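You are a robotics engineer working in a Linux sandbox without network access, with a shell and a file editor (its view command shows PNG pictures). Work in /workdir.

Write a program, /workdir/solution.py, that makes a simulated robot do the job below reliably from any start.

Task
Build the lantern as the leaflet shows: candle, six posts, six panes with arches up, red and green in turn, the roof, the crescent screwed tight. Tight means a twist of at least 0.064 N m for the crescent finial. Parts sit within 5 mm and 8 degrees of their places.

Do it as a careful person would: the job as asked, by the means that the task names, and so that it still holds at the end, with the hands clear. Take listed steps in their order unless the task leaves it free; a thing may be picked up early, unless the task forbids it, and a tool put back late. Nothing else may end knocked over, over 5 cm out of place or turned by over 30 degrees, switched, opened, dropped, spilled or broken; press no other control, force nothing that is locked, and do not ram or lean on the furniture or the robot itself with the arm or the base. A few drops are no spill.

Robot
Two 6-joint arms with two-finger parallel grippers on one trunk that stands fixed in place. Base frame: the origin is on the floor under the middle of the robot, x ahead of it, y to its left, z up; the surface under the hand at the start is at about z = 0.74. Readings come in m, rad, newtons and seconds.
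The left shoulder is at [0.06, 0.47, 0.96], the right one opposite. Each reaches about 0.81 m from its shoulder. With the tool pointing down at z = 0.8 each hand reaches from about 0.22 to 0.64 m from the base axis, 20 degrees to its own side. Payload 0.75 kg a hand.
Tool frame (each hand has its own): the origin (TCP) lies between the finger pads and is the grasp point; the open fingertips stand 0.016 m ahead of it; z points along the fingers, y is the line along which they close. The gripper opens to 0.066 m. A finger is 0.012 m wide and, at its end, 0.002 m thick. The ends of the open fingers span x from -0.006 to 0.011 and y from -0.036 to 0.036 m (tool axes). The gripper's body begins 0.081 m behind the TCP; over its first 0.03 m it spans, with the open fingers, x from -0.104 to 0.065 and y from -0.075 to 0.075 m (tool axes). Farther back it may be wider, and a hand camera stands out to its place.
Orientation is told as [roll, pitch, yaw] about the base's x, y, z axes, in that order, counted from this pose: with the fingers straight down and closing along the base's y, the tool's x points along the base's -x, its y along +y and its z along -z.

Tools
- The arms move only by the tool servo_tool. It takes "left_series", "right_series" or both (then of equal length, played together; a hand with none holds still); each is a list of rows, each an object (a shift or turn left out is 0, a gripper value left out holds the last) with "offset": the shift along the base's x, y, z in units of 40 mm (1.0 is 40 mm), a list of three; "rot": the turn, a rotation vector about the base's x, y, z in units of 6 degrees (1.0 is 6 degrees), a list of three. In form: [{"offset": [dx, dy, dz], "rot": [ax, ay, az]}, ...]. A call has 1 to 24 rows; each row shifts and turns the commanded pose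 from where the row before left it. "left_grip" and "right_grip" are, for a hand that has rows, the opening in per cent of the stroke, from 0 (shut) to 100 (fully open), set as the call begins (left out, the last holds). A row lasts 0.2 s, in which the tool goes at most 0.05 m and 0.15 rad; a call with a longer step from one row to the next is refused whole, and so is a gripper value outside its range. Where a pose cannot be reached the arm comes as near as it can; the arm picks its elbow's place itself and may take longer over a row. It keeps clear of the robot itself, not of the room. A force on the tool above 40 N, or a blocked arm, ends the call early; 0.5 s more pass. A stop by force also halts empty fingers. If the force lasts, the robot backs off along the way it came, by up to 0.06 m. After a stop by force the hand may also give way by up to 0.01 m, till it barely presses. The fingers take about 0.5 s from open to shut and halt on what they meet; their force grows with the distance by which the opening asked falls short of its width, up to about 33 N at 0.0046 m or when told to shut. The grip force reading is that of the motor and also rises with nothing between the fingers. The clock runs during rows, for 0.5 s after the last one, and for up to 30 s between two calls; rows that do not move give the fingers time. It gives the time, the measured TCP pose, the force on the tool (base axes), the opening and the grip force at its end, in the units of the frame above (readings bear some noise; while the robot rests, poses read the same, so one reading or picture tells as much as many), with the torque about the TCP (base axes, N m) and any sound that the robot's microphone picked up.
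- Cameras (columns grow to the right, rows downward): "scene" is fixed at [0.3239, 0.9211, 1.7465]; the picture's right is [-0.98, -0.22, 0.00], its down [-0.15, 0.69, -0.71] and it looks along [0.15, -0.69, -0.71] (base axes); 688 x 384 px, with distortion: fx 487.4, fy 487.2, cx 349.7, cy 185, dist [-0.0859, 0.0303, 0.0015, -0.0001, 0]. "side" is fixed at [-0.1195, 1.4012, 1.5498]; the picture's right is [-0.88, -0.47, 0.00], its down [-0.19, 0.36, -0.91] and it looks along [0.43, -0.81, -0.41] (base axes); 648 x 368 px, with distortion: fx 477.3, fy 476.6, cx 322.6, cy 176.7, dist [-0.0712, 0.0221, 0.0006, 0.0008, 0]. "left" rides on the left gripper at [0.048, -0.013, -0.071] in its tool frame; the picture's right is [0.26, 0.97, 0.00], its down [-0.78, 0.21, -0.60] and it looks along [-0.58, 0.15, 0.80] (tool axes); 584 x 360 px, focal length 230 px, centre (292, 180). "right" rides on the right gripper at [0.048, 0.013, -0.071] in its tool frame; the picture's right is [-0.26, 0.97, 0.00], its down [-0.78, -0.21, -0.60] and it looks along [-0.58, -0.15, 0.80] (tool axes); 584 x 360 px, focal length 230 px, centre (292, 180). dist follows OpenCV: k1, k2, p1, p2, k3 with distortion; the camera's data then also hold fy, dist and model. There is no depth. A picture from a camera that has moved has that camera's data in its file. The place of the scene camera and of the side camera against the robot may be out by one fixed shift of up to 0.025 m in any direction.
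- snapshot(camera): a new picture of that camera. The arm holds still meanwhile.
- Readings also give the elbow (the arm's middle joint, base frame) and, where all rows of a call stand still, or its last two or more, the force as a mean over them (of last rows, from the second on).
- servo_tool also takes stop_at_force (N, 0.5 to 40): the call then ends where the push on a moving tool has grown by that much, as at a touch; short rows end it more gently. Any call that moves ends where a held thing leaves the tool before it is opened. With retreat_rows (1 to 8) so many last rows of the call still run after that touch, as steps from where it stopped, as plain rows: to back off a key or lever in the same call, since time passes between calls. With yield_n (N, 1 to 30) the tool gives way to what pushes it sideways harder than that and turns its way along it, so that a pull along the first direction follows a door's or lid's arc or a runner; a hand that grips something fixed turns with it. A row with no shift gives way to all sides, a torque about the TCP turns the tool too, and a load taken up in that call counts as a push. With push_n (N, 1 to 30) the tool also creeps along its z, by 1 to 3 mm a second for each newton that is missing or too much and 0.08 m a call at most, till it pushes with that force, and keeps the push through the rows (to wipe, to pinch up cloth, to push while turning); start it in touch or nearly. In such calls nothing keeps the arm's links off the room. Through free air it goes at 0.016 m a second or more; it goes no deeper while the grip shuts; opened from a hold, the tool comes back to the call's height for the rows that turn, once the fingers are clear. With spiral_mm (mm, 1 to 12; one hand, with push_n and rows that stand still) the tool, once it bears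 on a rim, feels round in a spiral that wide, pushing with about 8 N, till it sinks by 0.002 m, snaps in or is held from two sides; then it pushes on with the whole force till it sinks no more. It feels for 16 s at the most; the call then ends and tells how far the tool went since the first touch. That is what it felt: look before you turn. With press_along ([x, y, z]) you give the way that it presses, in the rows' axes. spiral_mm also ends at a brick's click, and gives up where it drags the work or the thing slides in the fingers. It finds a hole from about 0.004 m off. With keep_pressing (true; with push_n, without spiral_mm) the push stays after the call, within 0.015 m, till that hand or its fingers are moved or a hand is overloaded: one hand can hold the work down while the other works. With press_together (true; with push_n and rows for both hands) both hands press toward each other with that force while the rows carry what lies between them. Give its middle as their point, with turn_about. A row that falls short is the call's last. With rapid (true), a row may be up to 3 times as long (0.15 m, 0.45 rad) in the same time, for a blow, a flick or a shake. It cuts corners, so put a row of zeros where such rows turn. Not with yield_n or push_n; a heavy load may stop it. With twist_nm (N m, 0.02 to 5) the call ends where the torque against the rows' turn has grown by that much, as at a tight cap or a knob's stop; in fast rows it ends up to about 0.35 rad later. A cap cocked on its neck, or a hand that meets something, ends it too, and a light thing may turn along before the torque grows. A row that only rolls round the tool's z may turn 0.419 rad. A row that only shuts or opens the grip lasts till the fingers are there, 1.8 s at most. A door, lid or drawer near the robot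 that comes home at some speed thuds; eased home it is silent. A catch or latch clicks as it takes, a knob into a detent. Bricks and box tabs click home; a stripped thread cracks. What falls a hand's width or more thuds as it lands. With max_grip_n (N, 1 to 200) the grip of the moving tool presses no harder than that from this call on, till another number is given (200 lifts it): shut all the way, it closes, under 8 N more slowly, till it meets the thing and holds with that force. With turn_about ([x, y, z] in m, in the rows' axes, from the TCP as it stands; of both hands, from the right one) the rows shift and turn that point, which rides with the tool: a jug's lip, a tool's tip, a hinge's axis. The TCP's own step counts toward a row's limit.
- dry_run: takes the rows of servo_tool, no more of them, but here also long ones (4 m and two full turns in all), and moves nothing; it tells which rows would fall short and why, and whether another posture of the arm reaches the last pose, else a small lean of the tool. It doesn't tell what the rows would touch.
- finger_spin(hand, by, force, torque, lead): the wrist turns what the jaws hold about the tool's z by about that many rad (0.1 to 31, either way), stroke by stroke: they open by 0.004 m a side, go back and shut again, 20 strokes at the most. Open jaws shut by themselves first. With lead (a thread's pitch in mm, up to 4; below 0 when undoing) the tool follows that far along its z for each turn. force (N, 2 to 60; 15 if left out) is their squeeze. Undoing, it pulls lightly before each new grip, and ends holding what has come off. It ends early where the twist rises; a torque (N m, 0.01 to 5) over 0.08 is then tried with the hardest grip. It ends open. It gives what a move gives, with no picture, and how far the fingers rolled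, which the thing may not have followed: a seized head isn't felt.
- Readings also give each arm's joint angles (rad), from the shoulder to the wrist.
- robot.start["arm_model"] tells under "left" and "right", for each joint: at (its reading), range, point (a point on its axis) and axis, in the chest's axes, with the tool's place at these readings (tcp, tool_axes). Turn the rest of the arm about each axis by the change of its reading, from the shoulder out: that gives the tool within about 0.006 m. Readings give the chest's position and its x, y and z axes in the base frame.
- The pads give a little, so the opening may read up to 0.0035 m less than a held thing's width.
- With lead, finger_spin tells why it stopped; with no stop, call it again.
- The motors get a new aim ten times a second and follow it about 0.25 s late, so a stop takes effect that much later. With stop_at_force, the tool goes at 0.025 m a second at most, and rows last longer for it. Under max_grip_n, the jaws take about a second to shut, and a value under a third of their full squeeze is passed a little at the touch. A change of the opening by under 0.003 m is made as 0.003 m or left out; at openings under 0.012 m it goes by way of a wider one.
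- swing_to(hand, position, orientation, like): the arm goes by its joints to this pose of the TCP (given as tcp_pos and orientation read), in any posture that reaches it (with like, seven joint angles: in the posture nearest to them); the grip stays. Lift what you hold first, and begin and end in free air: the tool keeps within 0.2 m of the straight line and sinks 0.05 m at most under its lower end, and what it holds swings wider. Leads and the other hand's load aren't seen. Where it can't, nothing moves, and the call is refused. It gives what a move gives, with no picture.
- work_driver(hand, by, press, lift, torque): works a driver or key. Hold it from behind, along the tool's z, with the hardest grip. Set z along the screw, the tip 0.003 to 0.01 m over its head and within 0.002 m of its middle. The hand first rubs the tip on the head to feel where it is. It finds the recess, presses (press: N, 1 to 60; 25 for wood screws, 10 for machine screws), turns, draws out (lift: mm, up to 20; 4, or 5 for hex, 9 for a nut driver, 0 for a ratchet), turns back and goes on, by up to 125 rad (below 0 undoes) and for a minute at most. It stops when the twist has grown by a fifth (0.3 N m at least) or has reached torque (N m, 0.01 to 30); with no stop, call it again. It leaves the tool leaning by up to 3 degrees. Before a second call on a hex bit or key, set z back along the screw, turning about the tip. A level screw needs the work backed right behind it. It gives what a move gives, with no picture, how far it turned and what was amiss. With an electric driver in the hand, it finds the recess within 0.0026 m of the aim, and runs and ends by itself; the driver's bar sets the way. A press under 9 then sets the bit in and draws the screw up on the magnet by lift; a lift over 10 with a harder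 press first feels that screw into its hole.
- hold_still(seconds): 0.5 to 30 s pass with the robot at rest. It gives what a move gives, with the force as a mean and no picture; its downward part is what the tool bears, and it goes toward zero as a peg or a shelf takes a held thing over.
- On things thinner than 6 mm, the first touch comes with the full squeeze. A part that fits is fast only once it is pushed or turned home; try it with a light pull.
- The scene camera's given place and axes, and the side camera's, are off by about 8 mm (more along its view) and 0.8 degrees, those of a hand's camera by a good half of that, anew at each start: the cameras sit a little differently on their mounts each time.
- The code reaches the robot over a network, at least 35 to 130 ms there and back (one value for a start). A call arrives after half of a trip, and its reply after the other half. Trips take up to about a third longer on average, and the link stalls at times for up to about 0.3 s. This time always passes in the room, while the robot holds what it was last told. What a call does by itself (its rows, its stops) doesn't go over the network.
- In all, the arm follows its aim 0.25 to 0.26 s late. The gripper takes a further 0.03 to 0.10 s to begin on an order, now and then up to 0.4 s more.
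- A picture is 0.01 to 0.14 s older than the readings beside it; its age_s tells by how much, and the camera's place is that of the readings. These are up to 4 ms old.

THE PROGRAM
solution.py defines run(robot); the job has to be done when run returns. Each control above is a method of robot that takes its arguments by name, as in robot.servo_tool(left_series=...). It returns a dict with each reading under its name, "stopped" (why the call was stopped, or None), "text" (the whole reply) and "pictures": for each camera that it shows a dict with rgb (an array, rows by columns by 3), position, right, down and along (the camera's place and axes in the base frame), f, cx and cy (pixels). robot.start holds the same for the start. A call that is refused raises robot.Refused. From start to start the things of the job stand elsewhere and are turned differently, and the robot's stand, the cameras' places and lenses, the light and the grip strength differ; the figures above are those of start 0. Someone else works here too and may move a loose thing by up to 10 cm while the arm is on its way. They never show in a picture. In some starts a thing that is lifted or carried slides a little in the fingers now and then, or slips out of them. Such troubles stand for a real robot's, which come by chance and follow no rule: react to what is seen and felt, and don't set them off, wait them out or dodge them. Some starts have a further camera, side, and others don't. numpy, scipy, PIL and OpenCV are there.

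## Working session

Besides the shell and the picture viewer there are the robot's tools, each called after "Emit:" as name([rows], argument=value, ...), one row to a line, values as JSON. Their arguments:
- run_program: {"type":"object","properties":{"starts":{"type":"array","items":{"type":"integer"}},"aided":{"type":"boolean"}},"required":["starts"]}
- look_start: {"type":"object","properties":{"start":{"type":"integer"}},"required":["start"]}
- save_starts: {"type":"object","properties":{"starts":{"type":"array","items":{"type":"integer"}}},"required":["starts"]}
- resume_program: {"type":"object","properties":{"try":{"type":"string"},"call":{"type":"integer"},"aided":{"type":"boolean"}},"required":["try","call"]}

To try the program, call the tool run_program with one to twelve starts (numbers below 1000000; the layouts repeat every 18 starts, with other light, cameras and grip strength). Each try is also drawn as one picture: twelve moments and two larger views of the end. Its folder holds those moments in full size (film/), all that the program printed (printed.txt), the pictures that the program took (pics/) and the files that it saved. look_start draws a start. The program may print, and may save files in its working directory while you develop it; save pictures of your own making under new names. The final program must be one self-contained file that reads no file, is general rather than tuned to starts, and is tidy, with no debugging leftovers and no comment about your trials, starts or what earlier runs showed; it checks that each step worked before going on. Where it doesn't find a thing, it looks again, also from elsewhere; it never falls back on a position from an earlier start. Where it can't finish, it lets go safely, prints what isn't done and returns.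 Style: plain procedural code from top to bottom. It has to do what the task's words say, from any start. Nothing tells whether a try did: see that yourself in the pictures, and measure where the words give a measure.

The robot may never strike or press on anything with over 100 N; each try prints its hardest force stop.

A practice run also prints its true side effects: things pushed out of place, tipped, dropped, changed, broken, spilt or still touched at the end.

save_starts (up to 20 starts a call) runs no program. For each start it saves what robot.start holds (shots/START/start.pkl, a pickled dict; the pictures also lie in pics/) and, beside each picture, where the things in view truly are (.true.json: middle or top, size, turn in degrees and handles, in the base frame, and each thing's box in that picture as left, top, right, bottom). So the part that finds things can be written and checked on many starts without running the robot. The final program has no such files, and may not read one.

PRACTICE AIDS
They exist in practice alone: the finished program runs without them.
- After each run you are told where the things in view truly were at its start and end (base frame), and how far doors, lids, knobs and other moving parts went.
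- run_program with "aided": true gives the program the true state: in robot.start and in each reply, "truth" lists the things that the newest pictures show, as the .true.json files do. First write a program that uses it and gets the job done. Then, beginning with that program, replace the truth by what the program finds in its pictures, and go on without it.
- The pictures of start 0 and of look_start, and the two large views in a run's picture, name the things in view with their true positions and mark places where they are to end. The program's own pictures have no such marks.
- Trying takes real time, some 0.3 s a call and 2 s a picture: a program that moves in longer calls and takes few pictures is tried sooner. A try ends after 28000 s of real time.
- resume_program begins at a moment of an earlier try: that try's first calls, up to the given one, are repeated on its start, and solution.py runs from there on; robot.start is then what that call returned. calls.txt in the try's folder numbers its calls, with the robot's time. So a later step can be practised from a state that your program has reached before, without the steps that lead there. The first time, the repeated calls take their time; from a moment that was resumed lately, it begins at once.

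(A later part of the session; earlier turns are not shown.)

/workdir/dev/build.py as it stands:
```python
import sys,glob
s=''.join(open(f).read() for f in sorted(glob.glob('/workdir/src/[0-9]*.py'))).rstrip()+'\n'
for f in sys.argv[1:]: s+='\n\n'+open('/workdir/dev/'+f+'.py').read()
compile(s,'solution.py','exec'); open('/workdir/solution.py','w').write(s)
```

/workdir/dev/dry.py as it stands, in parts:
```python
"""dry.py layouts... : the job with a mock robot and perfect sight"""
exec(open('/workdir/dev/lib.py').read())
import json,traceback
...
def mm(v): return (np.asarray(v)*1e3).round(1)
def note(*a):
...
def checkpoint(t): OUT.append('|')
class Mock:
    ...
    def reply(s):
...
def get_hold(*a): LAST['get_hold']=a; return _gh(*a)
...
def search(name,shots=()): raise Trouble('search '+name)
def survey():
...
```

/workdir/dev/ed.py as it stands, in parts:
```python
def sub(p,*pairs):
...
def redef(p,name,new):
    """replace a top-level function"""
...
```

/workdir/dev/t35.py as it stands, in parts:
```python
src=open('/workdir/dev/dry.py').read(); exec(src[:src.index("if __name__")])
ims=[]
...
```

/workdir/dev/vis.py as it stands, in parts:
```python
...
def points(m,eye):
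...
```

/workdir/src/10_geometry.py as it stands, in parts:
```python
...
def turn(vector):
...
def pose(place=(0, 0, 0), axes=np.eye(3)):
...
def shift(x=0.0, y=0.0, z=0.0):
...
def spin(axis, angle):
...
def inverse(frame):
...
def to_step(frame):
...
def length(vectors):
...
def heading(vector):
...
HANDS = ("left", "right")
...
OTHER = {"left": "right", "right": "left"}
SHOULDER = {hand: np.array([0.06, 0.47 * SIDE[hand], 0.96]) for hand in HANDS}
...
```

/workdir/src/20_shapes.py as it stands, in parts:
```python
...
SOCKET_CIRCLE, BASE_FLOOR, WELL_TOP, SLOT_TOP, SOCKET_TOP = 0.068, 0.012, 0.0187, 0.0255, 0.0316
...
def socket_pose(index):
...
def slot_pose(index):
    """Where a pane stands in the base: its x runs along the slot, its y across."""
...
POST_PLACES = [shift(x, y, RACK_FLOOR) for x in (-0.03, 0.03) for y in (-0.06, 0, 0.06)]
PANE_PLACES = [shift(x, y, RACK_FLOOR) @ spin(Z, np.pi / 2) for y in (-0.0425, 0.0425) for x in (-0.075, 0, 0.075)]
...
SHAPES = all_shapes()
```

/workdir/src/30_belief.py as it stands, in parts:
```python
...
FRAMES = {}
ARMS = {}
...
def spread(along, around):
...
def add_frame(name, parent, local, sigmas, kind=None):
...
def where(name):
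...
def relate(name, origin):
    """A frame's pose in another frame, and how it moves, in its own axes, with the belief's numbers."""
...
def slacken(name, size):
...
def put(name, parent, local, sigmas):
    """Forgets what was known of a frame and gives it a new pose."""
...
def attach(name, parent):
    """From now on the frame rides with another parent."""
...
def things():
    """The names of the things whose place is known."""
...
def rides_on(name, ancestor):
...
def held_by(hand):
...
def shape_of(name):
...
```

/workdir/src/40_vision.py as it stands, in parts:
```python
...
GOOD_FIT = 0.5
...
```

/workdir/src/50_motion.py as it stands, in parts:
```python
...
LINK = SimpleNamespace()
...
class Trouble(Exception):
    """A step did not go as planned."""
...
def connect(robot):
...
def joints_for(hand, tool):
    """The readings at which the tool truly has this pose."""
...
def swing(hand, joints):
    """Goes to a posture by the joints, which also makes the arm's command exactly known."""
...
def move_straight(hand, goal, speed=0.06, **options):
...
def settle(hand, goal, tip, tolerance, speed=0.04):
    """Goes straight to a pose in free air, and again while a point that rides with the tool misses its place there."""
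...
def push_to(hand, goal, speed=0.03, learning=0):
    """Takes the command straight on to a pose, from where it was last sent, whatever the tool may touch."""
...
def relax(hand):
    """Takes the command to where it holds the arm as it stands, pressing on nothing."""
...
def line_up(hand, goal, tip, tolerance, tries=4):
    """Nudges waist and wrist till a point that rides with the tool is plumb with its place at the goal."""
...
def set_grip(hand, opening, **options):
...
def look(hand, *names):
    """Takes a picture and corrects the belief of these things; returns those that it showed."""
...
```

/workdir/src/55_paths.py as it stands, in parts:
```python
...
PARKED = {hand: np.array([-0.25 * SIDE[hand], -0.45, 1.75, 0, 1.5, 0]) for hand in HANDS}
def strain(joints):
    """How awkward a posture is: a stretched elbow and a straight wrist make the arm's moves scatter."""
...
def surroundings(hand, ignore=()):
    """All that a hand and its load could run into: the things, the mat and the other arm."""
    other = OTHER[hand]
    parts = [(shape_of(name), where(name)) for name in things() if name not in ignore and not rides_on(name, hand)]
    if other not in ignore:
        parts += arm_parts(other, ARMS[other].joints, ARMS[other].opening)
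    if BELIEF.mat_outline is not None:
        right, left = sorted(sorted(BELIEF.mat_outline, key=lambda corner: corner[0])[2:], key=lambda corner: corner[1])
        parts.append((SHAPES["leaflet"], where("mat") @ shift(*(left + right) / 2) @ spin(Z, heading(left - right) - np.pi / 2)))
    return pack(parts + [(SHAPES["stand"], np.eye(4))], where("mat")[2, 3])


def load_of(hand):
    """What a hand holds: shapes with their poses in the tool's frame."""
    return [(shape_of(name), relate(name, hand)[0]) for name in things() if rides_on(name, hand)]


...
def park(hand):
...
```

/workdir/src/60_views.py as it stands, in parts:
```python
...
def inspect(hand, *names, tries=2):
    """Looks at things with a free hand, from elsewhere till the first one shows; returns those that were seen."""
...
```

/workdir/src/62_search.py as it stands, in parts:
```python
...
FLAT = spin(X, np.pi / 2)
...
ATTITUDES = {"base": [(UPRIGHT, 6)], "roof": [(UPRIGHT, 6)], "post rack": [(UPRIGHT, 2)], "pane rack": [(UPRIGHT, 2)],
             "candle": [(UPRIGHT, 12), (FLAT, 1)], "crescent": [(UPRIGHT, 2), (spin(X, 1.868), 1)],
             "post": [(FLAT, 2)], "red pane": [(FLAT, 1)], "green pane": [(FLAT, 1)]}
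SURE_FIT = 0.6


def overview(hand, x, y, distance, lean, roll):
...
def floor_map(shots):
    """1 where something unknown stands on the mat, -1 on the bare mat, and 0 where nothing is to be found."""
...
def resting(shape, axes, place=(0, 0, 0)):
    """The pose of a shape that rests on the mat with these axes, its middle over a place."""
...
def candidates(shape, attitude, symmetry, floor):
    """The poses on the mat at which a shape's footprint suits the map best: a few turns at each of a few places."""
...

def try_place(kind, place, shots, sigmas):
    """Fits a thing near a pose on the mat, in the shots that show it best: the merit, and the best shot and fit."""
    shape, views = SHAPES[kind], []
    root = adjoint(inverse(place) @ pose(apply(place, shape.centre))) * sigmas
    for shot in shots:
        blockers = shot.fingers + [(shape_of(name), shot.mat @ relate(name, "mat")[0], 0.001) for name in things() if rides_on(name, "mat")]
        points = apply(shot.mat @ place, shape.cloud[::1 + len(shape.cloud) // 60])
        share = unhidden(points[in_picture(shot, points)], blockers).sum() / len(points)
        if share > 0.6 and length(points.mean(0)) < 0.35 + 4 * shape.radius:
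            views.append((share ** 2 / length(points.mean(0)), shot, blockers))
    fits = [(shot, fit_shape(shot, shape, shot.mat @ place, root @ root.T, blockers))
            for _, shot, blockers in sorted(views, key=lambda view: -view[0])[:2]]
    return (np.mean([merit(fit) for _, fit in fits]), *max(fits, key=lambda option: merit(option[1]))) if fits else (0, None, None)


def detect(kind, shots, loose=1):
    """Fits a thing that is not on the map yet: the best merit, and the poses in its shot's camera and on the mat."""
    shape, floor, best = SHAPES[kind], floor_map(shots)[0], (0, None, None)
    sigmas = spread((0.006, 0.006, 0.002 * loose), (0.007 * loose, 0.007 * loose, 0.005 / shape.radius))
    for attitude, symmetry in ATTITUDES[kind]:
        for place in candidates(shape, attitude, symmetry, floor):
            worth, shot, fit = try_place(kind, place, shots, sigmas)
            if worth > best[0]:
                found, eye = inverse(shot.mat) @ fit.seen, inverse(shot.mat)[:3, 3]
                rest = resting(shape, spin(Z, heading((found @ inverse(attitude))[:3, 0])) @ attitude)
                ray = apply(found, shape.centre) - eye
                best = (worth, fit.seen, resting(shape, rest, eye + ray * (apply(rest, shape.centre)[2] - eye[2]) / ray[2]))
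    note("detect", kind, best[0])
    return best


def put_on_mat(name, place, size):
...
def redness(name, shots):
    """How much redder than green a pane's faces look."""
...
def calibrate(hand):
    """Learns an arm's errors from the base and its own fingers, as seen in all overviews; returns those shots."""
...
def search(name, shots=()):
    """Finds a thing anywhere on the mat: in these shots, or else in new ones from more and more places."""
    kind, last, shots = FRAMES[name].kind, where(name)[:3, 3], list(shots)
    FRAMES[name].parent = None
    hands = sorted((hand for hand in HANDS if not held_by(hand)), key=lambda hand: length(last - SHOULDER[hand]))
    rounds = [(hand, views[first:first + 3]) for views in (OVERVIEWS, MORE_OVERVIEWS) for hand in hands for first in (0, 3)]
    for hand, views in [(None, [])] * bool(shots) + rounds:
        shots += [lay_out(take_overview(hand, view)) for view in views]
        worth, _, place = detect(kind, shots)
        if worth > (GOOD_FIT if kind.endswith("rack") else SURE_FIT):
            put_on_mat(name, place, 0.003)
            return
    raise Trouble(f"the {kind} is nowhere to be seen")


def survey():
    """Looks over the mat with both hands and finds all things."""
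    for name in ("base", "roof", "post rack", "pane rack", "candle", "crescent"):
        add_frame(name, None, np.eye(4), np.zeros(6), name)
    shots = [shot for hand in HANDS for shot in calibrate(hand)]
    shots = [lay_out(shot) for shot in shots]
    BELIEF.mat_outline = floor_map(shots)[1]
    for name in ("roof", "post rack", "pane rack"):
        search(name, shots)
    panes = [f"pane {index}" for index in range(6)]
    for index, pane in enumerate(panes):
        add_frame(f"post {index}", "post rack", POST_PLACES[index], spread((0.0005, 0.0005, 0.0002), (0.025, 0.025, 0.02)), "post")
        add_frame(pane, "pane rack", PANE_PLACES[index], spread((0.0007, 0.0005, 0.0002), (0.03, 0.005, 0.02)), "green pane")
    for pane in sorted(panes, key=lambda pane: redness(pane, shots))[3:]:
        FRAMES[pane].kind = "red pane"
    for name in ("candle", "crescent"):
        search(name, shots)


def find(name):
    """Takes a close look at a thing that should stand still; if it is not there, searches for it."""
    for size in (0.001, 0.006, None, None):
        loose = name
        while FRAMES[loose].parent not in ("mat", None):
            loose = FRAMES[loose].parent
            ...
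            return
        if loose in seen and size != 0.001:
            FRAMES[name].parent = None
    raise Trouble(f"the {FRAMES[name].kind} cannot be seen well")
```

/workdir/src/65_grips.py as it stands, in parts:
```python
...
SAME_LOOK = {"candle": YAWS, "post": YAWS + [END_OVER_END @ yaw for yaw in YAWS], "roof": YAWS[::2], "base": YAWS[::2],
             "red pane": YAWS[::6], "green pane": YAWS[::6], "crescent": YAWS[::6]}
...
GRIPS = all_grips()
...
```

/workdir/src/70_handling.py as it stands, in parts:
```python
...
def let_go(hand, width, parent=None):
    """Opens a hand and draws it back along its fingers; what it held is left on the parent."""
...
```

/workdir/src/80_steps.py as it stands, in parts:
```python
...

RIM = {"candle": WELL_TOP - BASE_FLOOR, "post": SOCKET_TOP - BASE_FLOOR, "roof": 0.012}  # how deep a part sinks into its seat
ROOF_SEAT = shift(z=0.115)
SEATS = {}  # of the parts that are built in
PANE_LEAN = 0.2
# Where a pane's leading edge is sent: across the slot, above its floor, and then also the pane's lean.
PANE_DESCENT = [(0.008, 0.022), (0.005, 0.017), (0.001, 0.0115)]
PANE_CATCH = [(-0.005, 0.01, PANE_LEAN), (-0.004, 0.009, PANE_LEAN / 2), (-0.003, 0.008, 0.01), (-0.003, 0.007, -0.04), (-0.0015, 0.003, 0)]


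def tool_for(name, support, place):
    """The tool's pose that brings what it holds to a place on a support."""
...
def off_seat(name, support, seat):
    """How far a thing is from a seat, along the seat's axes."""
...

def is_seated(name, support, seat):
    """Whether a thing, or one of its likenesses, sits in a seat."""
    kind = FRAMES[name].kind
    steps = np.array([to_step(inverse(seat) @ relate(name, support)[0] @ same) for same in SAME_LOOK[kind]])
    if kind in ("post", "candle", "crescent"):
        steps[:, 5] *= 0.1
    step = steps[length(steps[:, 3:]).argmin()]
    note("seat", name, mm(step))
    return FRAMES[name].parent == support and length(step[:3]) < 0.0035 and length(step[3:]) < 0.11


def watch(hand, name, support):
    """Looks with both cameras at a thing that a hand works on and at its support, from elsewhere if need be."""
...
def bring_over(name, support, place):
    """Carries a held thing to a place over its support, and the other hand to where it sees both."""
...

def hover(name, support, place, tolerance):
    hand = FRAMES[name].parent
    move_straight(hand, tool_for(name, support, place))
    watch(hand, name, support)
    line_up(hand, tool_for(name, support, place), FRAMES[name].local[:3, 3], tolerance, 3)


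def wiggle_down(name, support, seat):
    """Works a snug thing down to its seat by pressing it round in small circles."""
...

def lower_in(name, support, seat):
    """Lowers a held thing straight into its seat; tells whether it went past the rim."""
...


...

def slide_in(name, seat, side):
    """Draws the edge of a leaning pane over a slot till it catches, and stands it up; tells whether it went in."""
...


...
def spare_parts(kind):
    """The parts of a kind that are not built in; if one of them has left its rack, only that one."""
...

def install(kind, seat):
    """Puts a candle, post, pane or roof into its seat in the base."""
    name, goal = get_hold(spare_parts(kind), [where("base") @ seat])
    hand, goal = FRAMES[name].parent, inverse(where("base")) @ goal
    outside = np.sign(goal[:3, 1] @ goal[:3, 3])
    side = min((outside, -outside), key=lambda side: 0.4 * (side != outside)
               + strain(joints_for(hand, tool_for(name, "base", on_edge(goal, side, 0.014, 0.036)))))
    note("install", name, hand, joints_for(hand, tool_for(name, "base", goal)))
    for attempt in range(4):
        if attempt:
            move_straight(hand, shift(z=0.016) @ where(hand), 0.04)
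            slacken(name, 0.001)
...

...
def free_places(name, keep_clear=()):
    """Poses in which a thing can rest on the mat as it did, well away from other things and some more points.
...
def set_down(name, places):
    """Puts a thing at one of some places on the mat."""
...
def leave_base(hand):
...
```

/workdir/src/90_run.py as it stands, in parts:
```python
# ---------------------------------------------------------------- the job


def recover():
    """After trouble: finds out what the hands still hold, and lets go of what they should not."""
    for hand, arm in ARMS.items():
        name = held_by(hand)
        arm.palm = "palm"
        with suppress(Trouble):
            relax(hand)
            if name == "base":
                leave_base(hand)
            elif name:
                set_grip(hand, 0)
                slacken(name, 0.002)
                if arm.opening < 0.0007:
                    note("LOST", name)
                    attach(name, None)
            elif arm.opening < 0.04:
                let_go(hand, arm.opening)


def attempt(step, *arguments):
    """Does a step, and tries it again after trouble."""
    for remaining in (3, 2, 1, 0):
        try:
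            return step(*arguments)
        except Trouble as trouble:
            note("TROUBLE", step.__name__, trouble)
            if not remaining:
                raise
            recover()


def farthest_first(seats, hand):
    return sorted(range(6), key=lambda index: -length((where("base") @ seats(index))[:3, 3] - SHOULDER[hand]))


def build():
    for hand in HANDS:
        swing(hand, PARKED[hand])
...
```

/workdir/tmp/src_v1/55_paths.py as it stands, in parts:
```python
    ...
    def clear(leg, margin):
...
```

```bash
cd /workdir; cp -r src tmp/src_ctx_a; cat > tmp/p1.py <<'EOF'
import sys; sys.path.insert(0,'/workdir/dev')
from ed import *
sub('80','''RIM = {"candle": WELL_TOP - BASE_FLOOR, "post": SOCKET_TOP - BASE_FLOOR, "roof": 0.012}  # how deep a part sinks into its seat
ROOF_SEAT = shift(z=0.115)
SEATS = {}  # of the parts that are built in
PANE_LEAN = 0.2
# Where a pane's leading edge is sent: across the slot, above its floor, and then also the pane's lean.
PANE_DESCENT = [(0.008, 0.022), (0.005, 0.017), (0.001, 0.0115)]
PANE_CATCH = [(-0.005, 0.01, PANE_LEAN), (-0.004, 0.009, PANE_LEAN / 2), (-0.003, 0.008, 0.01), (-0.003, 0.007, -0.04), (-0.0015, 0.003, 0)]
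''','''# How deep a part sinks into its seat.
RIM = {"candle": WELL_TOP - BASE_FLOOR, "post": SOCKET_TOP - BASE_FLOOR, "roof": 0.012,
       "red pane": SLOT_TOP - BASE_FLOOR, "green pane": SLOT_TOP - BASE_FLOOR}
ROOF_SEAT = shift(z=0.115)
SEATS = {}  # of the parts that are built in
# A pane's way in from the side, led by the round sockets: how far before its slot and above the slot's floor.
PANE_ENTRY = [(0.0335, 0.04), (0.0155, 0.036), (0.012, 0.027), (0.0105, 0.021), (0.0095, 0.0175), (0.0065, 0.0172), (0, 0.017)]
''')
redef('80','is_seated','''
def is_seated(name, support, seat):
    """Whether a thing, or one of its likenesses, sits in a seat; it cannot truly be lower than that."""
    kind = FRAMES[name].kind
    steps = np.array([to_step(inverse(seat) @ relate(name, support)[0] @ same) for same in SAME_LOOK[kind]])
    if kind in ("post", "candle", "crescent"):
        steps[:, 5] *= 0.1
    step = steps[length(steps[:, 3:]).argmin()]
    note("seat", name, mm(step))
    return FRAMES[name].parent == support and length(step[:2]) < 0.0035 and -0.008 < step[2] < 0.0035 and length(step[3:]) < 0.11
''')
redef('80','hover','''
def hover(name, support, place, tolerance):
    """Holds a thing at a place over its support, as both cameras see it."""
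    hand, foot = FRAMES[name].parent, FRAMES[name].local[:3, 3]
    settle(hand, tool_for(name, support, place), foot, 0.003, 0.06)
    watch(hand, name, support)
    line_up(hand, tool_for(name, support, place), foot, tolerance, 3)
''')
redef('80','lower_in','''
def feel_down(name, support, seat):
    """Lowers a thing past the rim of its seat in short steps, lined up anew for each; on the rim it feels round."""
    hand, rim, stalls = FRAMES[name].parent, RIM[FRAMES[name].kind], 0
    while stalls < 7 and (height := off_seat(name, support, seat)[2]) > rim - 0.0025:
        aim = pose(turn(Z * 2.4 * stalls) @ (0.0004 * stalls, 0, height)) @ seat
        line_up(hand, tool_for(name, support, aim), FRAMES[name].local[:3, 3], 0.0005, 2)
        before = mm(off_seat(name, support, seat))
        push_to(hand, tool_for(name, support, shift(z=-0.003 - 0.0005 * stalls) @ aim))
        stalls += off_seat(name, support, seat)[2] > height - 0.001
        note("  feel", stalls, before, mm(off_seat(name, support, seat)))
    return stalls < 7


def lower_in(name, support, seat):
    """Lowers a thing that hangs just over its seat into it; tells whether it is seen to be there."""
    hand, kind = FRAMES[name].parent, FRAMES[name].kind
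    if feel_down(name, support, seat):
        push_to(hand, tool_for(name, support, shift(z=-0.001) @ seat))
        note("  down", mm(off_seat(name, support, seat)), LINK.reply[hand + "_ft_force"])
    if kind == "candle":
        wiggle_down(name, support, seat)
    slacken(name, 0.001)
    watch(hand, name, support)
    miss = off_seat(name, support, seat)
    note("  seen", mm(miss))
    return length(miss[:2]) < 0.0035 and miss[2] < min(RIM[kind] - 0.002, 0.007)
''')
redef('80','on_edge','')
redef('80','slide_in','''
def way_in(name, support, seat):
    """The places by which a held thing comes to just over its seat: the far, the near, the watched one and any more."""
    hand, kind = FRAMES[name].parent, FRAMES[name].kind
    if support != "base" or not kind.endswith("pane"):
        return [shift(z=RIM[kind] + height) @ seat for height in (0.018, 0.012, 0.005)]
    outside = np.sign(seat[:3, 1] @ seat[:3, 3])
    ways = [[seat @ shift(0, side * across, height) for across, height in PANE_ENTRY] for side in (outside, -outside)]
    return min(ways, key=lambda way: 0.4 * (way is ways[1]) + strain(joints_for(hand, tool_for(name, support, way[1]))))


def insert(name, support, seat):
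    """Puts a held thing into a seat and lets go of it."""
    hand = FRAMES[name].parent
    far, near, watched, *more = way_in(name, support, seat)
    note("insert", name, hand, joints_for(hand, tool_for(name, support, seat)))
    bring_over(name, support, far)
    for _ in range(4):
        move_straight(hand, tool_for(name, support, near))
        hover(name, support, watched, 0.001)
        for place in more:
            settle(hand, tool_for(name, support, place), FRAMES[name].local[:3, 3], 0.0012)
        if more:
            watch(hand, name, support)
        note("hover", name, mm(off_seat(name, support, seat)))
        if lower_in(name, support, seat):
            return release(name, support, seat)
        relax(hand)
        move_straight(hand, shift(z=max(0.005, watched[2, 3] - relate(name, support)[0][2, 3])) @ where(hand), 0.04)
        slacken(name, 0.001)
    raise Trouble(f"the {FRAMES[name].kind} does not go into its seat")
''')
redef('80','release','''
def release(name, support, seat):
    """Lets go of a thing in its seat and looks how it stands."""
    hand = FRAMES[name].parent
    relax(hand)
    let_go(hand, ARMS[hand].opening + 0.0013, support)
    put(name, support, seat, spread((0.001, 0.001, 0.002), (0.02, 0.02, 0.03)))
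    slacken(support, 0.0005)
    if name not in look(OTHER[hand], support, name) + look(hand, support, name):
        find(name)
''')
redef('80','install','''
def install(kind, seat):
    """Puts a candle, post, pane or roof into its seat in the base."""
    name, goal = get_hold(spare_parts(kind), [where("base") @ seat])
    insert(name, "base", inverse(where("base")) @ goal)
    if not is_seated(name, "base", seat):
        find(name)
    if not is_seated(name, "base", seat):
        raise Trouble(f"the {kind} does not sit right")
    SEATS[name] = seat
''')
EOF
python3 tmp/p1.py; grep -n "def get_hold" -A22 src/70*; cat dev/dry.py | head -80
```

```text
95:def get_hold(names, places):
96-    """Gets one of some like things into a hand that can bring it to one of some places; returns the thing and the place."""
97-    name, kind = names[0], FRAMES[names[0]].kind
98-    endings = {hand: usable_grips(hand, name, places, GRIPS[kind], surroundings(hand, [name, OTHER[hand]])) for hand in HANDS}
99-    note("endings", name, {hand: [round(float(c), 2) for c, i, _ in options[:3]] for hand, options in endings.items()})
100-    if len(names) > 1:
101-        name = min(names, key=lambda name: choose_grip(name, endings)[0] + length(relate(name, "base")[0][:3, 3]))
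102-    if FRAMES[name].parent not in HANDS:
103-        find(name)
104-        pick_up(name, endings)
105-    for passes in range(4):
106-        hand = FRAMES[name].parent
107-        cost, goal = best_ending(name, places)
108-        onward = next(second_grips(name, inverse(FRAMES[name].local), ARMS[hand].opening + 0.0013, endings[OTHER[hand]]), (np.inf,))
109-        if cost < min(onward[0] + HANDOVER_COST + passes, RELAY_COST + 1):
110-            return name, goal
111-        hand_over(name, endings[OTHER[hand]] if onward[0] < np.inf else RELAYS.get(kind, []))
112-    raise Trouble(f"the {kind} is held in a way that does not reach its place")
113-
114-
"""dry.py layouts... : the job with a mock robot and perfect sight"""
exec(open('/workdir/dev/lib.py').read())
import json,traceback
_gl=glob;_js=json
H=open('/workdir/dev/hooks.py').read(); exec(H[H.index('KIND='):H.index('_run=None')])
np.set_printoptions(precision=2)
V=int(os.environ.get('V',0)); OUT=[]
def mm(v): return (np.asarray(v)*1e3).round(1)
def note(*a):
    if V or a[0] in ('TROUBLE',): print(f'  [{R.t:.0f}]',*a)
    if a[0]=='pick': OUT.append(f"{a[1][:2]}{a[2][0].upper()}{a[4]:.1f}")
    if a[0]=='handover': OUT.append('>')
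    if a[0]=='install': OUT.append(f"e{a[3][2]:.1f}")
    if a[0]=='building place': OUT.append(str([float(x) for x in a[2]]+[round(float(length(a[1][:2]/1e3-apply(where('crescent'),Z*.028)[:2])),2)]))
def checkpoint(t): OUT.append('|')
class Mock:
    Refused=RuntimeError
    def __init__(s,n):
        s.start=pickle.load(open(f'/workdir/shots/{n}/start.pkl','rb')); s.t=0; s.w={h:.066 for h in HANDS}; s.next=0; s.shots=0
        s.q={h:arm_joints(h,rd(h,s.start)) for h in HANDS}; s.c={h:arm_chain(h,s.q[h])[0] for h in HANDS}
    def reply(s):
        r=dict(stopped=None,time_s=s.t,text='')
        for h in HANDS:
            T=arm_chain(h,s.q[h])[0]; r[h+'_tcp_pos']=T[:3,3]; r[h+'_orientation']=Rotation.from_matrix(T[:3,:3]@FINGERS_DOWN).as_euler('xyz'); r[h+'_gripper_width']=s.w[h]; r[h+'_ft_force']=0; r[h+'_moment']=np.array([0,0,.3*('crescent' in FRAMES and FRAMES['crescent'].parent=='roof' and nut_height()<-.0003)])
        return r
    def go(s,h): a=arm_joints(h,s.c[h]); r=np.eye(6)[1]*length((arm_chain(h,a-.05*np.eye(6)[1]*-.5)[1][4]-SHOULDER[h])[:2]); a=a-SHOULDER_SAG*r; p=PLAY+SHOULDER_PLAY*r; s.q[h]=np.clip(s.q[h],a-p,a+p)
    def servo_tool(s,**k):
        for h in HANDS:
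            for row in k.get(h+'_series',[]):
                o=np.array(row.get('offset',(0,0,0)))*.04; r=np.array(row.get('rot',(0,0,0)))*ROW_TURN; assert length(o)<=.05 and length(r)<=.15
                s.c[h]=pose(s.c[h][:3,3]+o,turn(r)@s.c[h][:3,:3]); s.go(h); s.t+=.2
            if h+'_grip' in k: s.w[h]=k[h+'_grip']*.00066 or (s.next-.0013)
        s.t+=.6; return s.reply()
    def swing_to(s,hand,position,orientation,like):
        s.c[hand]=pose(position,Rotation.from_euler('xyz',orientation).as_matrix()@FINGERS_DOWN); s.go(hand); return s.reply()
    def snapshot(s,camera): s.shots+=1; s.t+=.2; return dict(pictures=s.start['pictures'])
def see(shot,name):
    e=visible_edges(shot,shape_of(name),relate(name,shot.camera)[0],obstacles(shot,name)); ok=len(e.slopes)>=20
    if V>1: print('     see',shot.hand,name,len(e.slopes))
    if ok: accept(shot,name,SimpleNamespace(weight=e.slopes.T@e.slopes*.6,pull=np.zeros(6)))
    return ok
LAST={}
_gh=get_hold
def get_hold(*a): LAST['get_hold']=a; return _gh(*a)
_tr=travel
def travel(*a): LAST['travel']=a; return _tr(*a)
_take=take
def take(hand,name,grip,width): R.next=width; _take(hand,name,grip,width)
_tm=take_moon
def take_moon(hand): R.next=.003; _tm(hand)
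_st=start_thread
def start_thread(): _st(); OUT.append('thread')
def search(name,shots=()): raise Trouble('search '+name)
def survey():
    from_truth(truth_list(S)); c=FRAMES['post rack'].local; a=wrap(heading(c[:3,0]),np.pi); p=FRAMES['pane rack'].local[:3,3]
    ys=[FRAMES[n].local[1,3]+d for n,d in (('post rack',.09),('roof',.09))]; y=(max(ys)+p[1]-.085)/2
    BELIEF.mat_outline=apply(shift(*c[:3,3])@spin(Z,a),rectangle(-.068,.262,-.657,.193,0))[:,:2]
    for h in HANDS:
        for v in OVERVIEWS[:3]: see(take_overview(h,v),'base')
        park(h)
if __name__=='__main__':
  for S in map(int,sys.argv[1:]):
    R=Mock(S); OUT.clear(); t=time.time()
    try: run(R)
    except Trouble as e: OUT.append('FAILED '+str(e)); pickle.dump(dict(FRAMES=FRAMES,ARMS=ARMS,cov=BELIEF.cov,outline=BELIEF.mat_outline,SEATS=SEATS,LAST=LAST),open(f'/tmp/fail{S}.pkl','wb'))
    print(S,f'cpu {time.time()-t:.0f} sim {R.t:.0f} shots {R.shots}',' '.join(OUT),flush=True)
```

```bash
cd /workdir; cat > tmp/p2.py <<'EOF'
import sys; sys.path.insert(0,'/workdir/dev')
from ed import *
sub('55','''    """All that a hand and its load could run into: the things, the mat and the other arm."""
    other = OTHER[hand]
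    parts = [(shape_of(name), where(name)) for name in things() if name not in ignore and not rides_on(name, hand)]
''','''    """All that a hand and its load could run into: the things where they were last seen, the mat and the other arm."""
    other = OTHER[hand]
    parts = [(shape_of(name), where(name)) for name, frame in FRAMES.items() if frame.kind and name not in ignore and not rides_on(name, hand)]
''','''def load_of(hand):
    """What a hand holds: shapes with their poses in the tool's frame."""
    return [(shape_of(name), relate(name, hand)[0]) for name in things() if rides_on(name, hand)]
''','''def load_of(bearer):
    """What a hand holds or what stands in a thing: shapes with their poses in its frame."""
    return [(shape_of(name), relate(name, bearer)[0]) for name, frame in FRAMES.items() if frame.kind and rides_on(name, bearer)]
''')
sub('62','''def try_place(kind, place, shots, sigmas):''','''def try_place(name, place, shots, sigmas):''',
'''    shape, views = SHAPES[kind], []
''','''    shape, views = shape_of(name), []
''',
'''        blockers = shot.fingers + [(shape_of(name), shot.mat @ relate(name, "mat")[0], 0.001) for name in things() if rides_on(name, "mat")]
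''','''        blockers = shot.fingers + [(other, shot.mat @ local, 0.001) for other, local in load_of("mat")]
''',
'''            views.append((share ** 2 / length(points.mean(0)), shot, blockers))
''','''            riders = [(rider, shot.mat @ place @ local, 0.002) for rider, local in load_of(name)]
            views.append((share ** 2 / length(points.mean(0)), shot, blockers + riders))
''',
'''def detect(kind, shots, loose=1):''','''def detect(name, shots, loose=1):''',
'''    shape, floor, best = SHAPES[kind], floor_map(shots)[0], (0, None, None)
''','''    shape, floor, best = shape_of(name), floor_map(shots)[0], (0, None, None)
''',
'''    for attitude, symmetry in ATTITUDES[kind]:
        for place in candidates(shape, attitude, symmetry, floor):
            worth, shot, fit = try_place(kind, place, shots, sigmas)
''','''    for attitude, symmetry in ATTITUDES[FRAMES[name].kind]:
        for place in candidates(shape, spin(Z, heading(where(name)[:3, 0]) - np.pi / symmetry) @ attitude, symmetry, floor):
            worth, shot, fit = try_place(name, place, shots, sigmas)
''','note("detect", kind, best[0])','note("detect", name, best[0])',
'''    FRAMES[name].parent = None
    hands = sorted(''','''    attach(name, None)
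    hands = sorted(''',
'worth, _, place = detect(kind, shots)','worth, _, place = detect(name, shots)',
'''        if loose in seen and size != 0.001:
            FRAMES[name].parent = None
''','''        if loose in seen and size != 0.001:
            attach(name, None)
''',
'''        add_frame(name, None, np.eye(4), np.zeros(6), name)
    shots =''','''        add_frame(name, None, np.eye(4), np.zeros(6), name)
    panes = [f"pane {index}" for index in range(6)]
    for index, pane in enumerate(panes):
        add_frame(f"post {index}", "post rack", POST_PLACES[index], spread((0.0005, 0.0005, 0.0002), (0.025, 0.025, 0.02)), "post")
        add_frame(pane, "pane rack", PANE_PLACES[index], spread((0.0007, 0.0005, 0.0002), (0.03, 0.005, 0.02)), "green pane")
    shots =''',
'''        search(name, shots)
    panes = [f"pane {index}" for index in range(6)]
    for index, pane in enumerate(panes):
        add_frame(f"post {index}", "post rack", POST_PLACES[index], spread((0.0005, 0.0005, 0.0002), (0.025, 0.025, 0.02)), "post")
        add_frame(pane, "pane rack", PANE_PLACES[index], spread((0.0007, 0.0005, 0.0002), (0.03, 0.005, 0.02)), "green pane")
''','''        search(name, shots)
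''')
redef('80','release','''
def expect_in(name, support, seat):
    put(name, support, seat, spread((0.001, 0.001, 0.002), (0.02, 0.02, 0.03)))


def release(name, support, seat):
    """Lets go of a thing in its seat and looks how it stands."""
    hand = FRAMES[name].parent
    relax(hand)
    let_go(hand, ARMS[hand].opening + 0.0013, support)
    expect_in(name, support, seat)
    slacken(support, 0.0005)
    if name not in look(OTHER[hand], support, name) + look(hand, support, name):
        find(name)


def sits_right(name, seat):
    """Whether a part sits in its seat in the base; if it does not seem to, a fresh look decides."""
    if FRAMES[name].parent == "base" and not is_seated(name, "base", seat):
        expect_in(name, "base", seat)
        find(name)
    return is_seated(name, "base", seat)
''')
redef('80','install','''
def install(kind, seat):
    """Puts a candle, post, pane or roof into its seat in the base."""
    name, goal = get_hold(spare_parts(kind), [where("base") @ seat])
    insert(name, "base", inverse(where("base")) @ goal)
    if not sits_right(name, seat):
        raise Trouble(f"the {kind} does not sit right")
    SEATS[name] = seat


def loose_parts():
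    """Looks the lantern over with both hands; returns the kinds and seats of the parts that have left them."""
    for name in SEATS:
        slacken(name, 0.0005)
    for hand in HANDS:
        if inspect(hand, "base", *list(SEATS)[-3:]):
            look(hand, *SEATS)
    return [(FRAMES[name].kind, SEATS.pop(name)) for name in list(SEATS) if not sits_right(name, SEATS[name])]
''')
open('/workdir/src/90_run.py','w').write('''# ---------------------------------------------------------------- the job


def recover():
    """After trouble: finds out what the hands still hold, lets go of what they should not, and finds the base again."""
    for hand, arm in ARMS.items():
        name = held_by(hand)
        arm.palm = "palm"
        with suppress(Trouble):
            relax(hand)
            if name == "base":
                leave_base(hand)
            elif name:
                set_grip(hand, 0)
                slacken(name, 0.002)
                if arm.opening < 0.0007:
                    note("LOST", name)
                    put_on_mat(name, resting(shape_of(name), FLAT, relate(name, "mat")[0][:3, 3]), 0.05)
                    attach(name, None)
            elif arm.opening < 0.04:
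                let_go(hand, arm.opening)
    with suppress(Trouble):
        find("base")


def attempt(step, *arguments):
    """Does a step, and tries it again after trouble."""
    for remaining in (4, 3, 2, 1, 0):
        try:
            return step(*arguments)
        except (Trouble, LINK.robot.Refused) as trouble:
            note("TROUBLE", step.__name__, trouble)
            recover()
            if not remaining:
                raise


def farthest_first(seats, hand):
    return sorted(range(6), key=lambda index: -length((where("base") @ seats(index))[:3, 3] - SHOULDER[hand]))


def build():
    for hand in HANDS:
        swing(hand, PARKED[hand])
    survey()
    checkpoint("survey")
    attempt(install, "candle", shift(z=BASE_FLOOR))
    checkpoint("candle")
    attempt(move_base)
    checkpoint("base")
    for index in farthest_first(socket_pose, "left"):
        attempt(install, "post", socket_pose(index))
    checkpoint("posts")
    first = farthest_first(socket_pose, "right")[0]
    for step, kind in zip((-1, 0, 1, -2, -3, 2), 3 * ("red pane", "green pane")):
        attempt(install, kind, slot_pose(first + step))
    checkpoint("panes")
    for kind, seat in attempt(loose_parts):
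        attempt(install, kind, seat)
    attempt(install, "roof", ROOF_SEAT)
    checkpoint("roof")
    attempt(start_thread)
    checkpoint("started")
    attempt(tighten)
    checkpoint("tight")
    attempt(straighten_roof)
    if attempt(loose_parts):
        raise Trouble("not all parts have stayed in their seats")
    SEATS["crescent"] = relate("crescent", "base")[0]


def put_away(name):
    """Puts a held part back into its rack, or else down on a free spot of the mat."""
    support, seat = FRAMES[name].home
    if support in ("post rack", "pane rack"):
        find(support)
        insert(name, support, inverse(where(support)) @ get_hold([name], [where(support) @ seat])[1])
    else:
        set_down(name, free_places(name))


def run(robot):
    connect(robot)
    SEATS.clear()
    try:
        build()
        print("The lantern is built.")
    except (Trouble, robot.Refused) as trouble:
        missing = [name for name, frame in FRAMES.items() if frame.kind in GRIPS and name not in ("base", *SEATS)]
        print(f"The lantern is not finished: {trouble}. Not built in: {', '.join(missing)}.")
    for hand in HANDS:
        with suppress(Trouble, robot.Refused):
            if held_by(hand):
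                attempt(put_away, held_by(hand))
    for hand in HANDS:
        with suppress(Trouble, robot.Refused):
            park(hand)
''')
EOF
python3 tmp/p2.py; cat dev/c5.py; cat dev/lib.py | head -40; grep -n "palm = " src/*
```

```text
exec(open('/workdir/dev/lib.py').read())
ims=[]
def note(*a): pass
for run in sys.argv[1:]:
    n=[int(l.split('shot')[1].split()[0]) for l in open(f'/workdir/runs/{run}/log.txt').read().split('endings')[1].split('\n') if 'shot' in l][0] if '57' not in run else 14
    shots=[load(run,k) for k in range(3,n)]; last=load(run,n)
    if '57' in run: shots=shots[:1]
    shots=[lay_out(s) for s in shots]; old={k:FRAMES[k].local for k in ('roof','post rack','pane rack','candle','crescent')}
    for k in old: FRAMES[k].parent=None
    fl=floor_map(shots)[0]; ims.append(cv2.resize(((fl+1)*127).astype(np.uint8),(433,217))); out=[]
    if '57' in run: print(sight_base(shots[0])); continue
    for k in old:
        w,_,p=detect(k,shots); FRAMES[k].parent='mat'; out.append(f'{k} {w:.2f} {1e3*length(apply(p,SHAPES[k].centre)-apply(old[k],SHAPES[k].centre)):.0f}')
    print(run,out,flush=True)
ims+=[ims[0]*0]*(-len(ims)%3)
cv2.imwrite('/tmp/s.png',np.vstack([np.hstack(ims[k:k+3]) for k in range(0,len(ims),3)]))
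"""development: load the source parts as one namespace"""
import glob,pickle,time,sys,os
for _f in sorted(glob.glob('/workdir/src/[0-9]*.py')): exec(compile(open(_f).read(),_f,'exec'))
np.set_printoptions(precision=4,suppress=True,linewidth=200)
sys.path.insert(0,'/workdir/dev')
from sheet import sheet
def rd(h,r): return pose(r[h+'_tcp_pos'],Rotation.from_euler('xyz',r[h+'_orientation']).as_matrix()@np.diag([-1.,1,-1]))
def campose(p):
    u,_,vt=np.linalg.svd(np.array([p['right'],p['down'],p['along']]).T); return pose(p['position'],u@vt)
def drawfit(shot,fits,n=450,box=None):
    E=[(f.edges,f.trust) if hasattr(f,'edges') else (f,np.ones(len(f.pixels))) for f in fits if f is not None]
    u=np.vstack([e.pixels for e,_ in E]+[np.zeros((0,2))])
    if box is None: box=np.r_[np.maximum(u.min(0)-8,0),np.minimum(u.max(0)+8,shot.size)] if len(u) else np.r_[0,0,shot.size]
    b=np.array(box).astype(int); im=shot.rgb[b[1]:b[3],b[0]:b[2]]; s=n/max(im.shape[:2]); im=cv2.resize(im,None,fx=s,fy=s,interpolation=cv2.INTER_CUBIC)
    for e,tr in E:
        for a,v,t in zip(e.pixels,e.normals,tr):
            c=(a-b[:2]+.5)*s-.5; d=np.array([-v[1],v[0]])*min(3,s*.7)
            cv2.line(im,tuple(((c-d)*16).astype(int)),tuple(((c+d)*16).astype(int)),(255,0,255) if t>.4 else (0,255,255),1,cv2.LINE_AA,4)
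    return im
def square(im,n=450):
    k=n/max(im.shape[:2]); return cv2.resize(im,None,fx=k,fy=k,interpolation=cv2.INTER_AREA if k<1 else cv2.INTER_CUBIC)
GAINS={}
def load(run,n,restore=True):
    d=pickle.load(open(f'/workdir/runs/{run}/s/{n}.pkl','rb')); s=d['state']; d['pic']['rgb']=cv2.imdecode(d['png'],1)
    if not hasattr(BELIEF,'random'): reset_belief()
    FRAMES.clear(); FRAMES.update(s['FRAMES']); ARMS.clear(); ARMS.update(s['ARMS']); BELIEF.cov=s['cov']
    BELIEF.mat_outline=s.get('outline'); [vars(a).setdefault('palm','palm') for a in ARMS.values()]
    [vars(f).__setitem__('sighting',(0,0)) for f in FRAMES.values()]; BELIEF.moves=1
    shot=new_shot(d['hand'],d['pic']); shot.hand=d['hand']; shot.t=d['t']; return shot
def state(path):
    reset_belief(); s=pickle.load(open(path,'rb')); FRAMES.clear(); FRAMES.update(s['FRAMES']); ARMS.update(s['ARMS']); BELIEF.cov=s['cov']; BELIEF.mat_outline=s.get('outline'); SEATS.update(s.get('SEATS',{})); [vars(f).__setitem__('sighting',(0,0)) for f in FRAMES.values()]; [vars(a).setdefault('palm','palm') for a in ARMS.values()]; LINK.lenses=pickle.load(open('/workdir/dev/lenses.pkl','rb')); return s
def mm(v): return (np.asarray(v)*1e3).round(1)
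def note(*a): print('   ',*a)
def wire(shot,shape,T,im,s=1,col=(0,255,0)):
    for _,e in shape.solids:
        lo,up=np.split(e,2)
        for a,b in zip(np.vstack([lo,lo,up]),np.vstack([up,np.roll(lo,1,0),np.roll(up,1,0)])):
            P=apply(T,np.linspace(a,b,30)); P=P[P[:,2]>.012]
            if len(P)>1: cv2.polylines(im,[(((project(shot,P)+.5)*s-.5)*16).astype(np.int32)],0,col,1,cv2.LINE_AA,4)
    return im
src/65_grips.py:56:    fingers, palm = hand_parts(tool, opening)
src/65_grips.py:88:                fingers, palm = hand_parts(second, opening_for(grip.width))
src/85_screw.py:75:    ARMS[hand].palm = "turning palm"
src/85_screw.py:139:    ARMS[hand].palm = "turning palm"
src/90_run.py:8:        arm.palm = "palm"
```

```bash
cd /workdir; cat > tmp/p3.py <<'EOF'
import sys; sys.path.insert(0,'/workdir/dev')
from ed import *
sub('62','''def survey():
    """Looks over the mat with both hands and finds all things."""
    for name in ("base", "roof", "post rack", "pane rack", "candle", "crescent"):
        add_frame(name, None, np.eye(4), np.zeros(6), name)
    panes = [f"pane {index}" for index in range(6)]
    for index, pane in enumerate(panes):
''','''def add_things():
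    """Gives each thing a frame; where those on the mat lie is not known yet."""
    for name in ("base", "roof", "post rack", "pane rack", "candle", "crescent"):
        add_frame(name, None, np.eye(4), np.zeros(6), name)
    for index, pane in enumerate(PANES):
''','''    shots = [shot for hand in HANDS for shot in calibrate(hand)]
''','''

def survey():
    """Looks over the mat with both hands and finds all things."""
    for hand in HANDS:
        swing(hand, PARKED[hand])
    shots = [shot for hand in HANDS for shot in calibrate(hand)]
''','''    for pane in sorted(panes, key=lambda pane: redness(pane, shots))[3:]:
        FRAMES[pane].kind = "red pane"
''','''    for rank, pane in enumerate(sorted(PANES, key=lambda pane: redness(pane, shots))):
        FRAMES[pane].kind = "green pane" if rank < 3 else "red pane"
''','SURE_FIT = 0.6\n','SURE_FIT = 0.6\nPANES = [f"pane {index}" for index in range(6)]\n')
sub('90','''    for hand in HANDS:
        swing(hand, PARKED[hand])
    survey()
''','''    attempt(survey)
''','''    SEATS.clear()
''','''    add_things()
    SEATS.clear()
''','''    attempt(straighten_roof)
''','''    attempt(straighten_roof)
    for arm in ARMS.values():
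        arm.palm = "palm"
''')
sub('80','''    return [(FRAMES[name].kind, SEATS.pop(name)) for name in list(SEATS) if not sits_right(name, SEATS[name])]
''','''    loose = [name for name, seat in SEATS.items() if not sits_right(name, seat)]
    return [(FRAMES[name].kind, SEATS.pop(name)) for name in loose]
''')
sub('/workdir/dev/dry.py',"def survey():\n","def add_things(): pass\ndef survey():\n    for hand in HANDS: swing(hand,PARKED[hand])\n","a[0]=='install'","a[0]=='insert'",
"    try: run(R)\n","    try: connect(R); SEATS.clear(); build(); [park(h) for h in HANDS]\n")
EOF
python3 tmp/p3.py; (python3 dev/c5.py 038_start83 038_start85 038_start89 038_start90 > /tmp/a.txt &  python3 dev/c5.py 038_start91 038_start95 038_start98; wait; cat /tmp/a.txt)
```

```text
038_start91 ['roof 0.68 0', 'post rack 0.74 0', 'pane rack 0.83 0', 'candle 0.74 1', 'crescent 0.80 0']
038_start95 ['roof 0.73 0', 'post rack 0.75 0', 'pane rack 0.79 1', 'candle 0.77 0', 'crescent 0.75 0']
038_start98 ['roof 0.73 0', 'post rack 0.79 5', 'pane rack 0.76 0', 'candle 0.76 0', 'crescent 0.80 1']
038_start83 ['roof 0.75 0', 'post rack 0.74 0', 'pane rack 0.76 0', 'candle 0.76 0', 'crescent 0.78 0']
038_start85 ['roof 0.77 0', 'post rack 0.79 0', 'pane rack 0.84 0', 'candle 0.76 0', 'crescent 0.85 0']
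038_start89 ['roof 0.72 0', 'post rack 0.73 0', 'pane rack 0.81 3', 'candle 0.76 0', 'crescent 0.84 0']
038_start90 ['roof 0.76 0', 'post rack 0.71 0', 'pane rack 0.71 0', 'candle 0.78 0', 'crescent 0.80 0']
```

```bash
cd /workdir; (timeout 500 python3 dev/dry.py 0 1 > /tmp/a.txt 2>&1 & timeout 500 python3 dev/dry.py 2 3; wait; cat /tmp/a.txt)
```

```text
2 cpu 62 sim 660 shots 206 | caL0.4 e1.1 | [0.503, 0.595, 0.3] | poL0.2 e1.1 poL0.2 e1.2 poL0.2 e1.4 poL0.0 e1.4 poL0.0 e1.5 poL0.0 e1.6 | paL0.4 e1.6 paR1.0 > e1.8 paR0.4 e1.1 paR0.4 e1.3 paR0.2 e1.2 paR0.2 e1.2 | roL0.2 e1.4 | crR0.5 > thread | |
3 cpu 69 sim 696 shots 210 | caR0.4 e1.0 | [0.511, 0.574, 0.19] | poL0.4 e1.3 poL0.2 e1.2 poL0.2 e1.3 poL0.0 e1.4 poL0.0 e1.5 poL0.0 e1.6 | paR1.0 > e1.6 paR1.0 > e1.2 paR0.4 e1.3 paR0.2 e1.1 paR0.0 e1.2 paR0.2 e1.3 | roL0.2 e1.3 | crR0.1 > thread | |
0 cpu 64 sim 750 shots 218 | caL0.6 e1.1 | [0.528, 0.669, 0.13] | poL0.4 e1.2 poL0.4 e1.3 poL0.2 e1.3 poL0.0 e1.2 poL0.0 e1.4 poL0.0 e1.5 | paR1.0 > e1.5 paR1.0 > e1.7 paR1.0 > e1.4 paR0.6 e0.8 paR0.6 e0.9 paR1.0 > e1.7 | roL0.2 e1.3 | crR0.3 > thread | |
1 cpu 65 sim 738 shots 215 | caL0.4 e1.3 | [0.502, 0.666, 0.24] | poL0.2 e1.1 poL0.2 e1.2 poL0.2 e1.4 poL0.0 e1.4 poL0.0 e1.5 poL0.0 e1.6 | paL0.4 e1.8 paR1.0 > e1.5 paR0.6 e1.0 paR1.0 > e1.3 paR0.6 e1.1 paR1.0 > e1.6 | roL0.2 e1.4 | crR0.5 > thread | |
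```

```bash
cd /workdir; python3 - <<'EOF'
import sys; sys.path.insert(0,'/workdir/dev')
from ed import *
sub('62','if worth > (GOOD_FIT if kind.endswith("rack") else SURE_FIT):','if worth > SURE_FIT:')
EOF
python3 dev/build.py hooks full; df -h /workdir | tail -1; du -sh runs
```

```text
/dev/vda        252G  5.7G   76G   8% /
3.6G	runs
```

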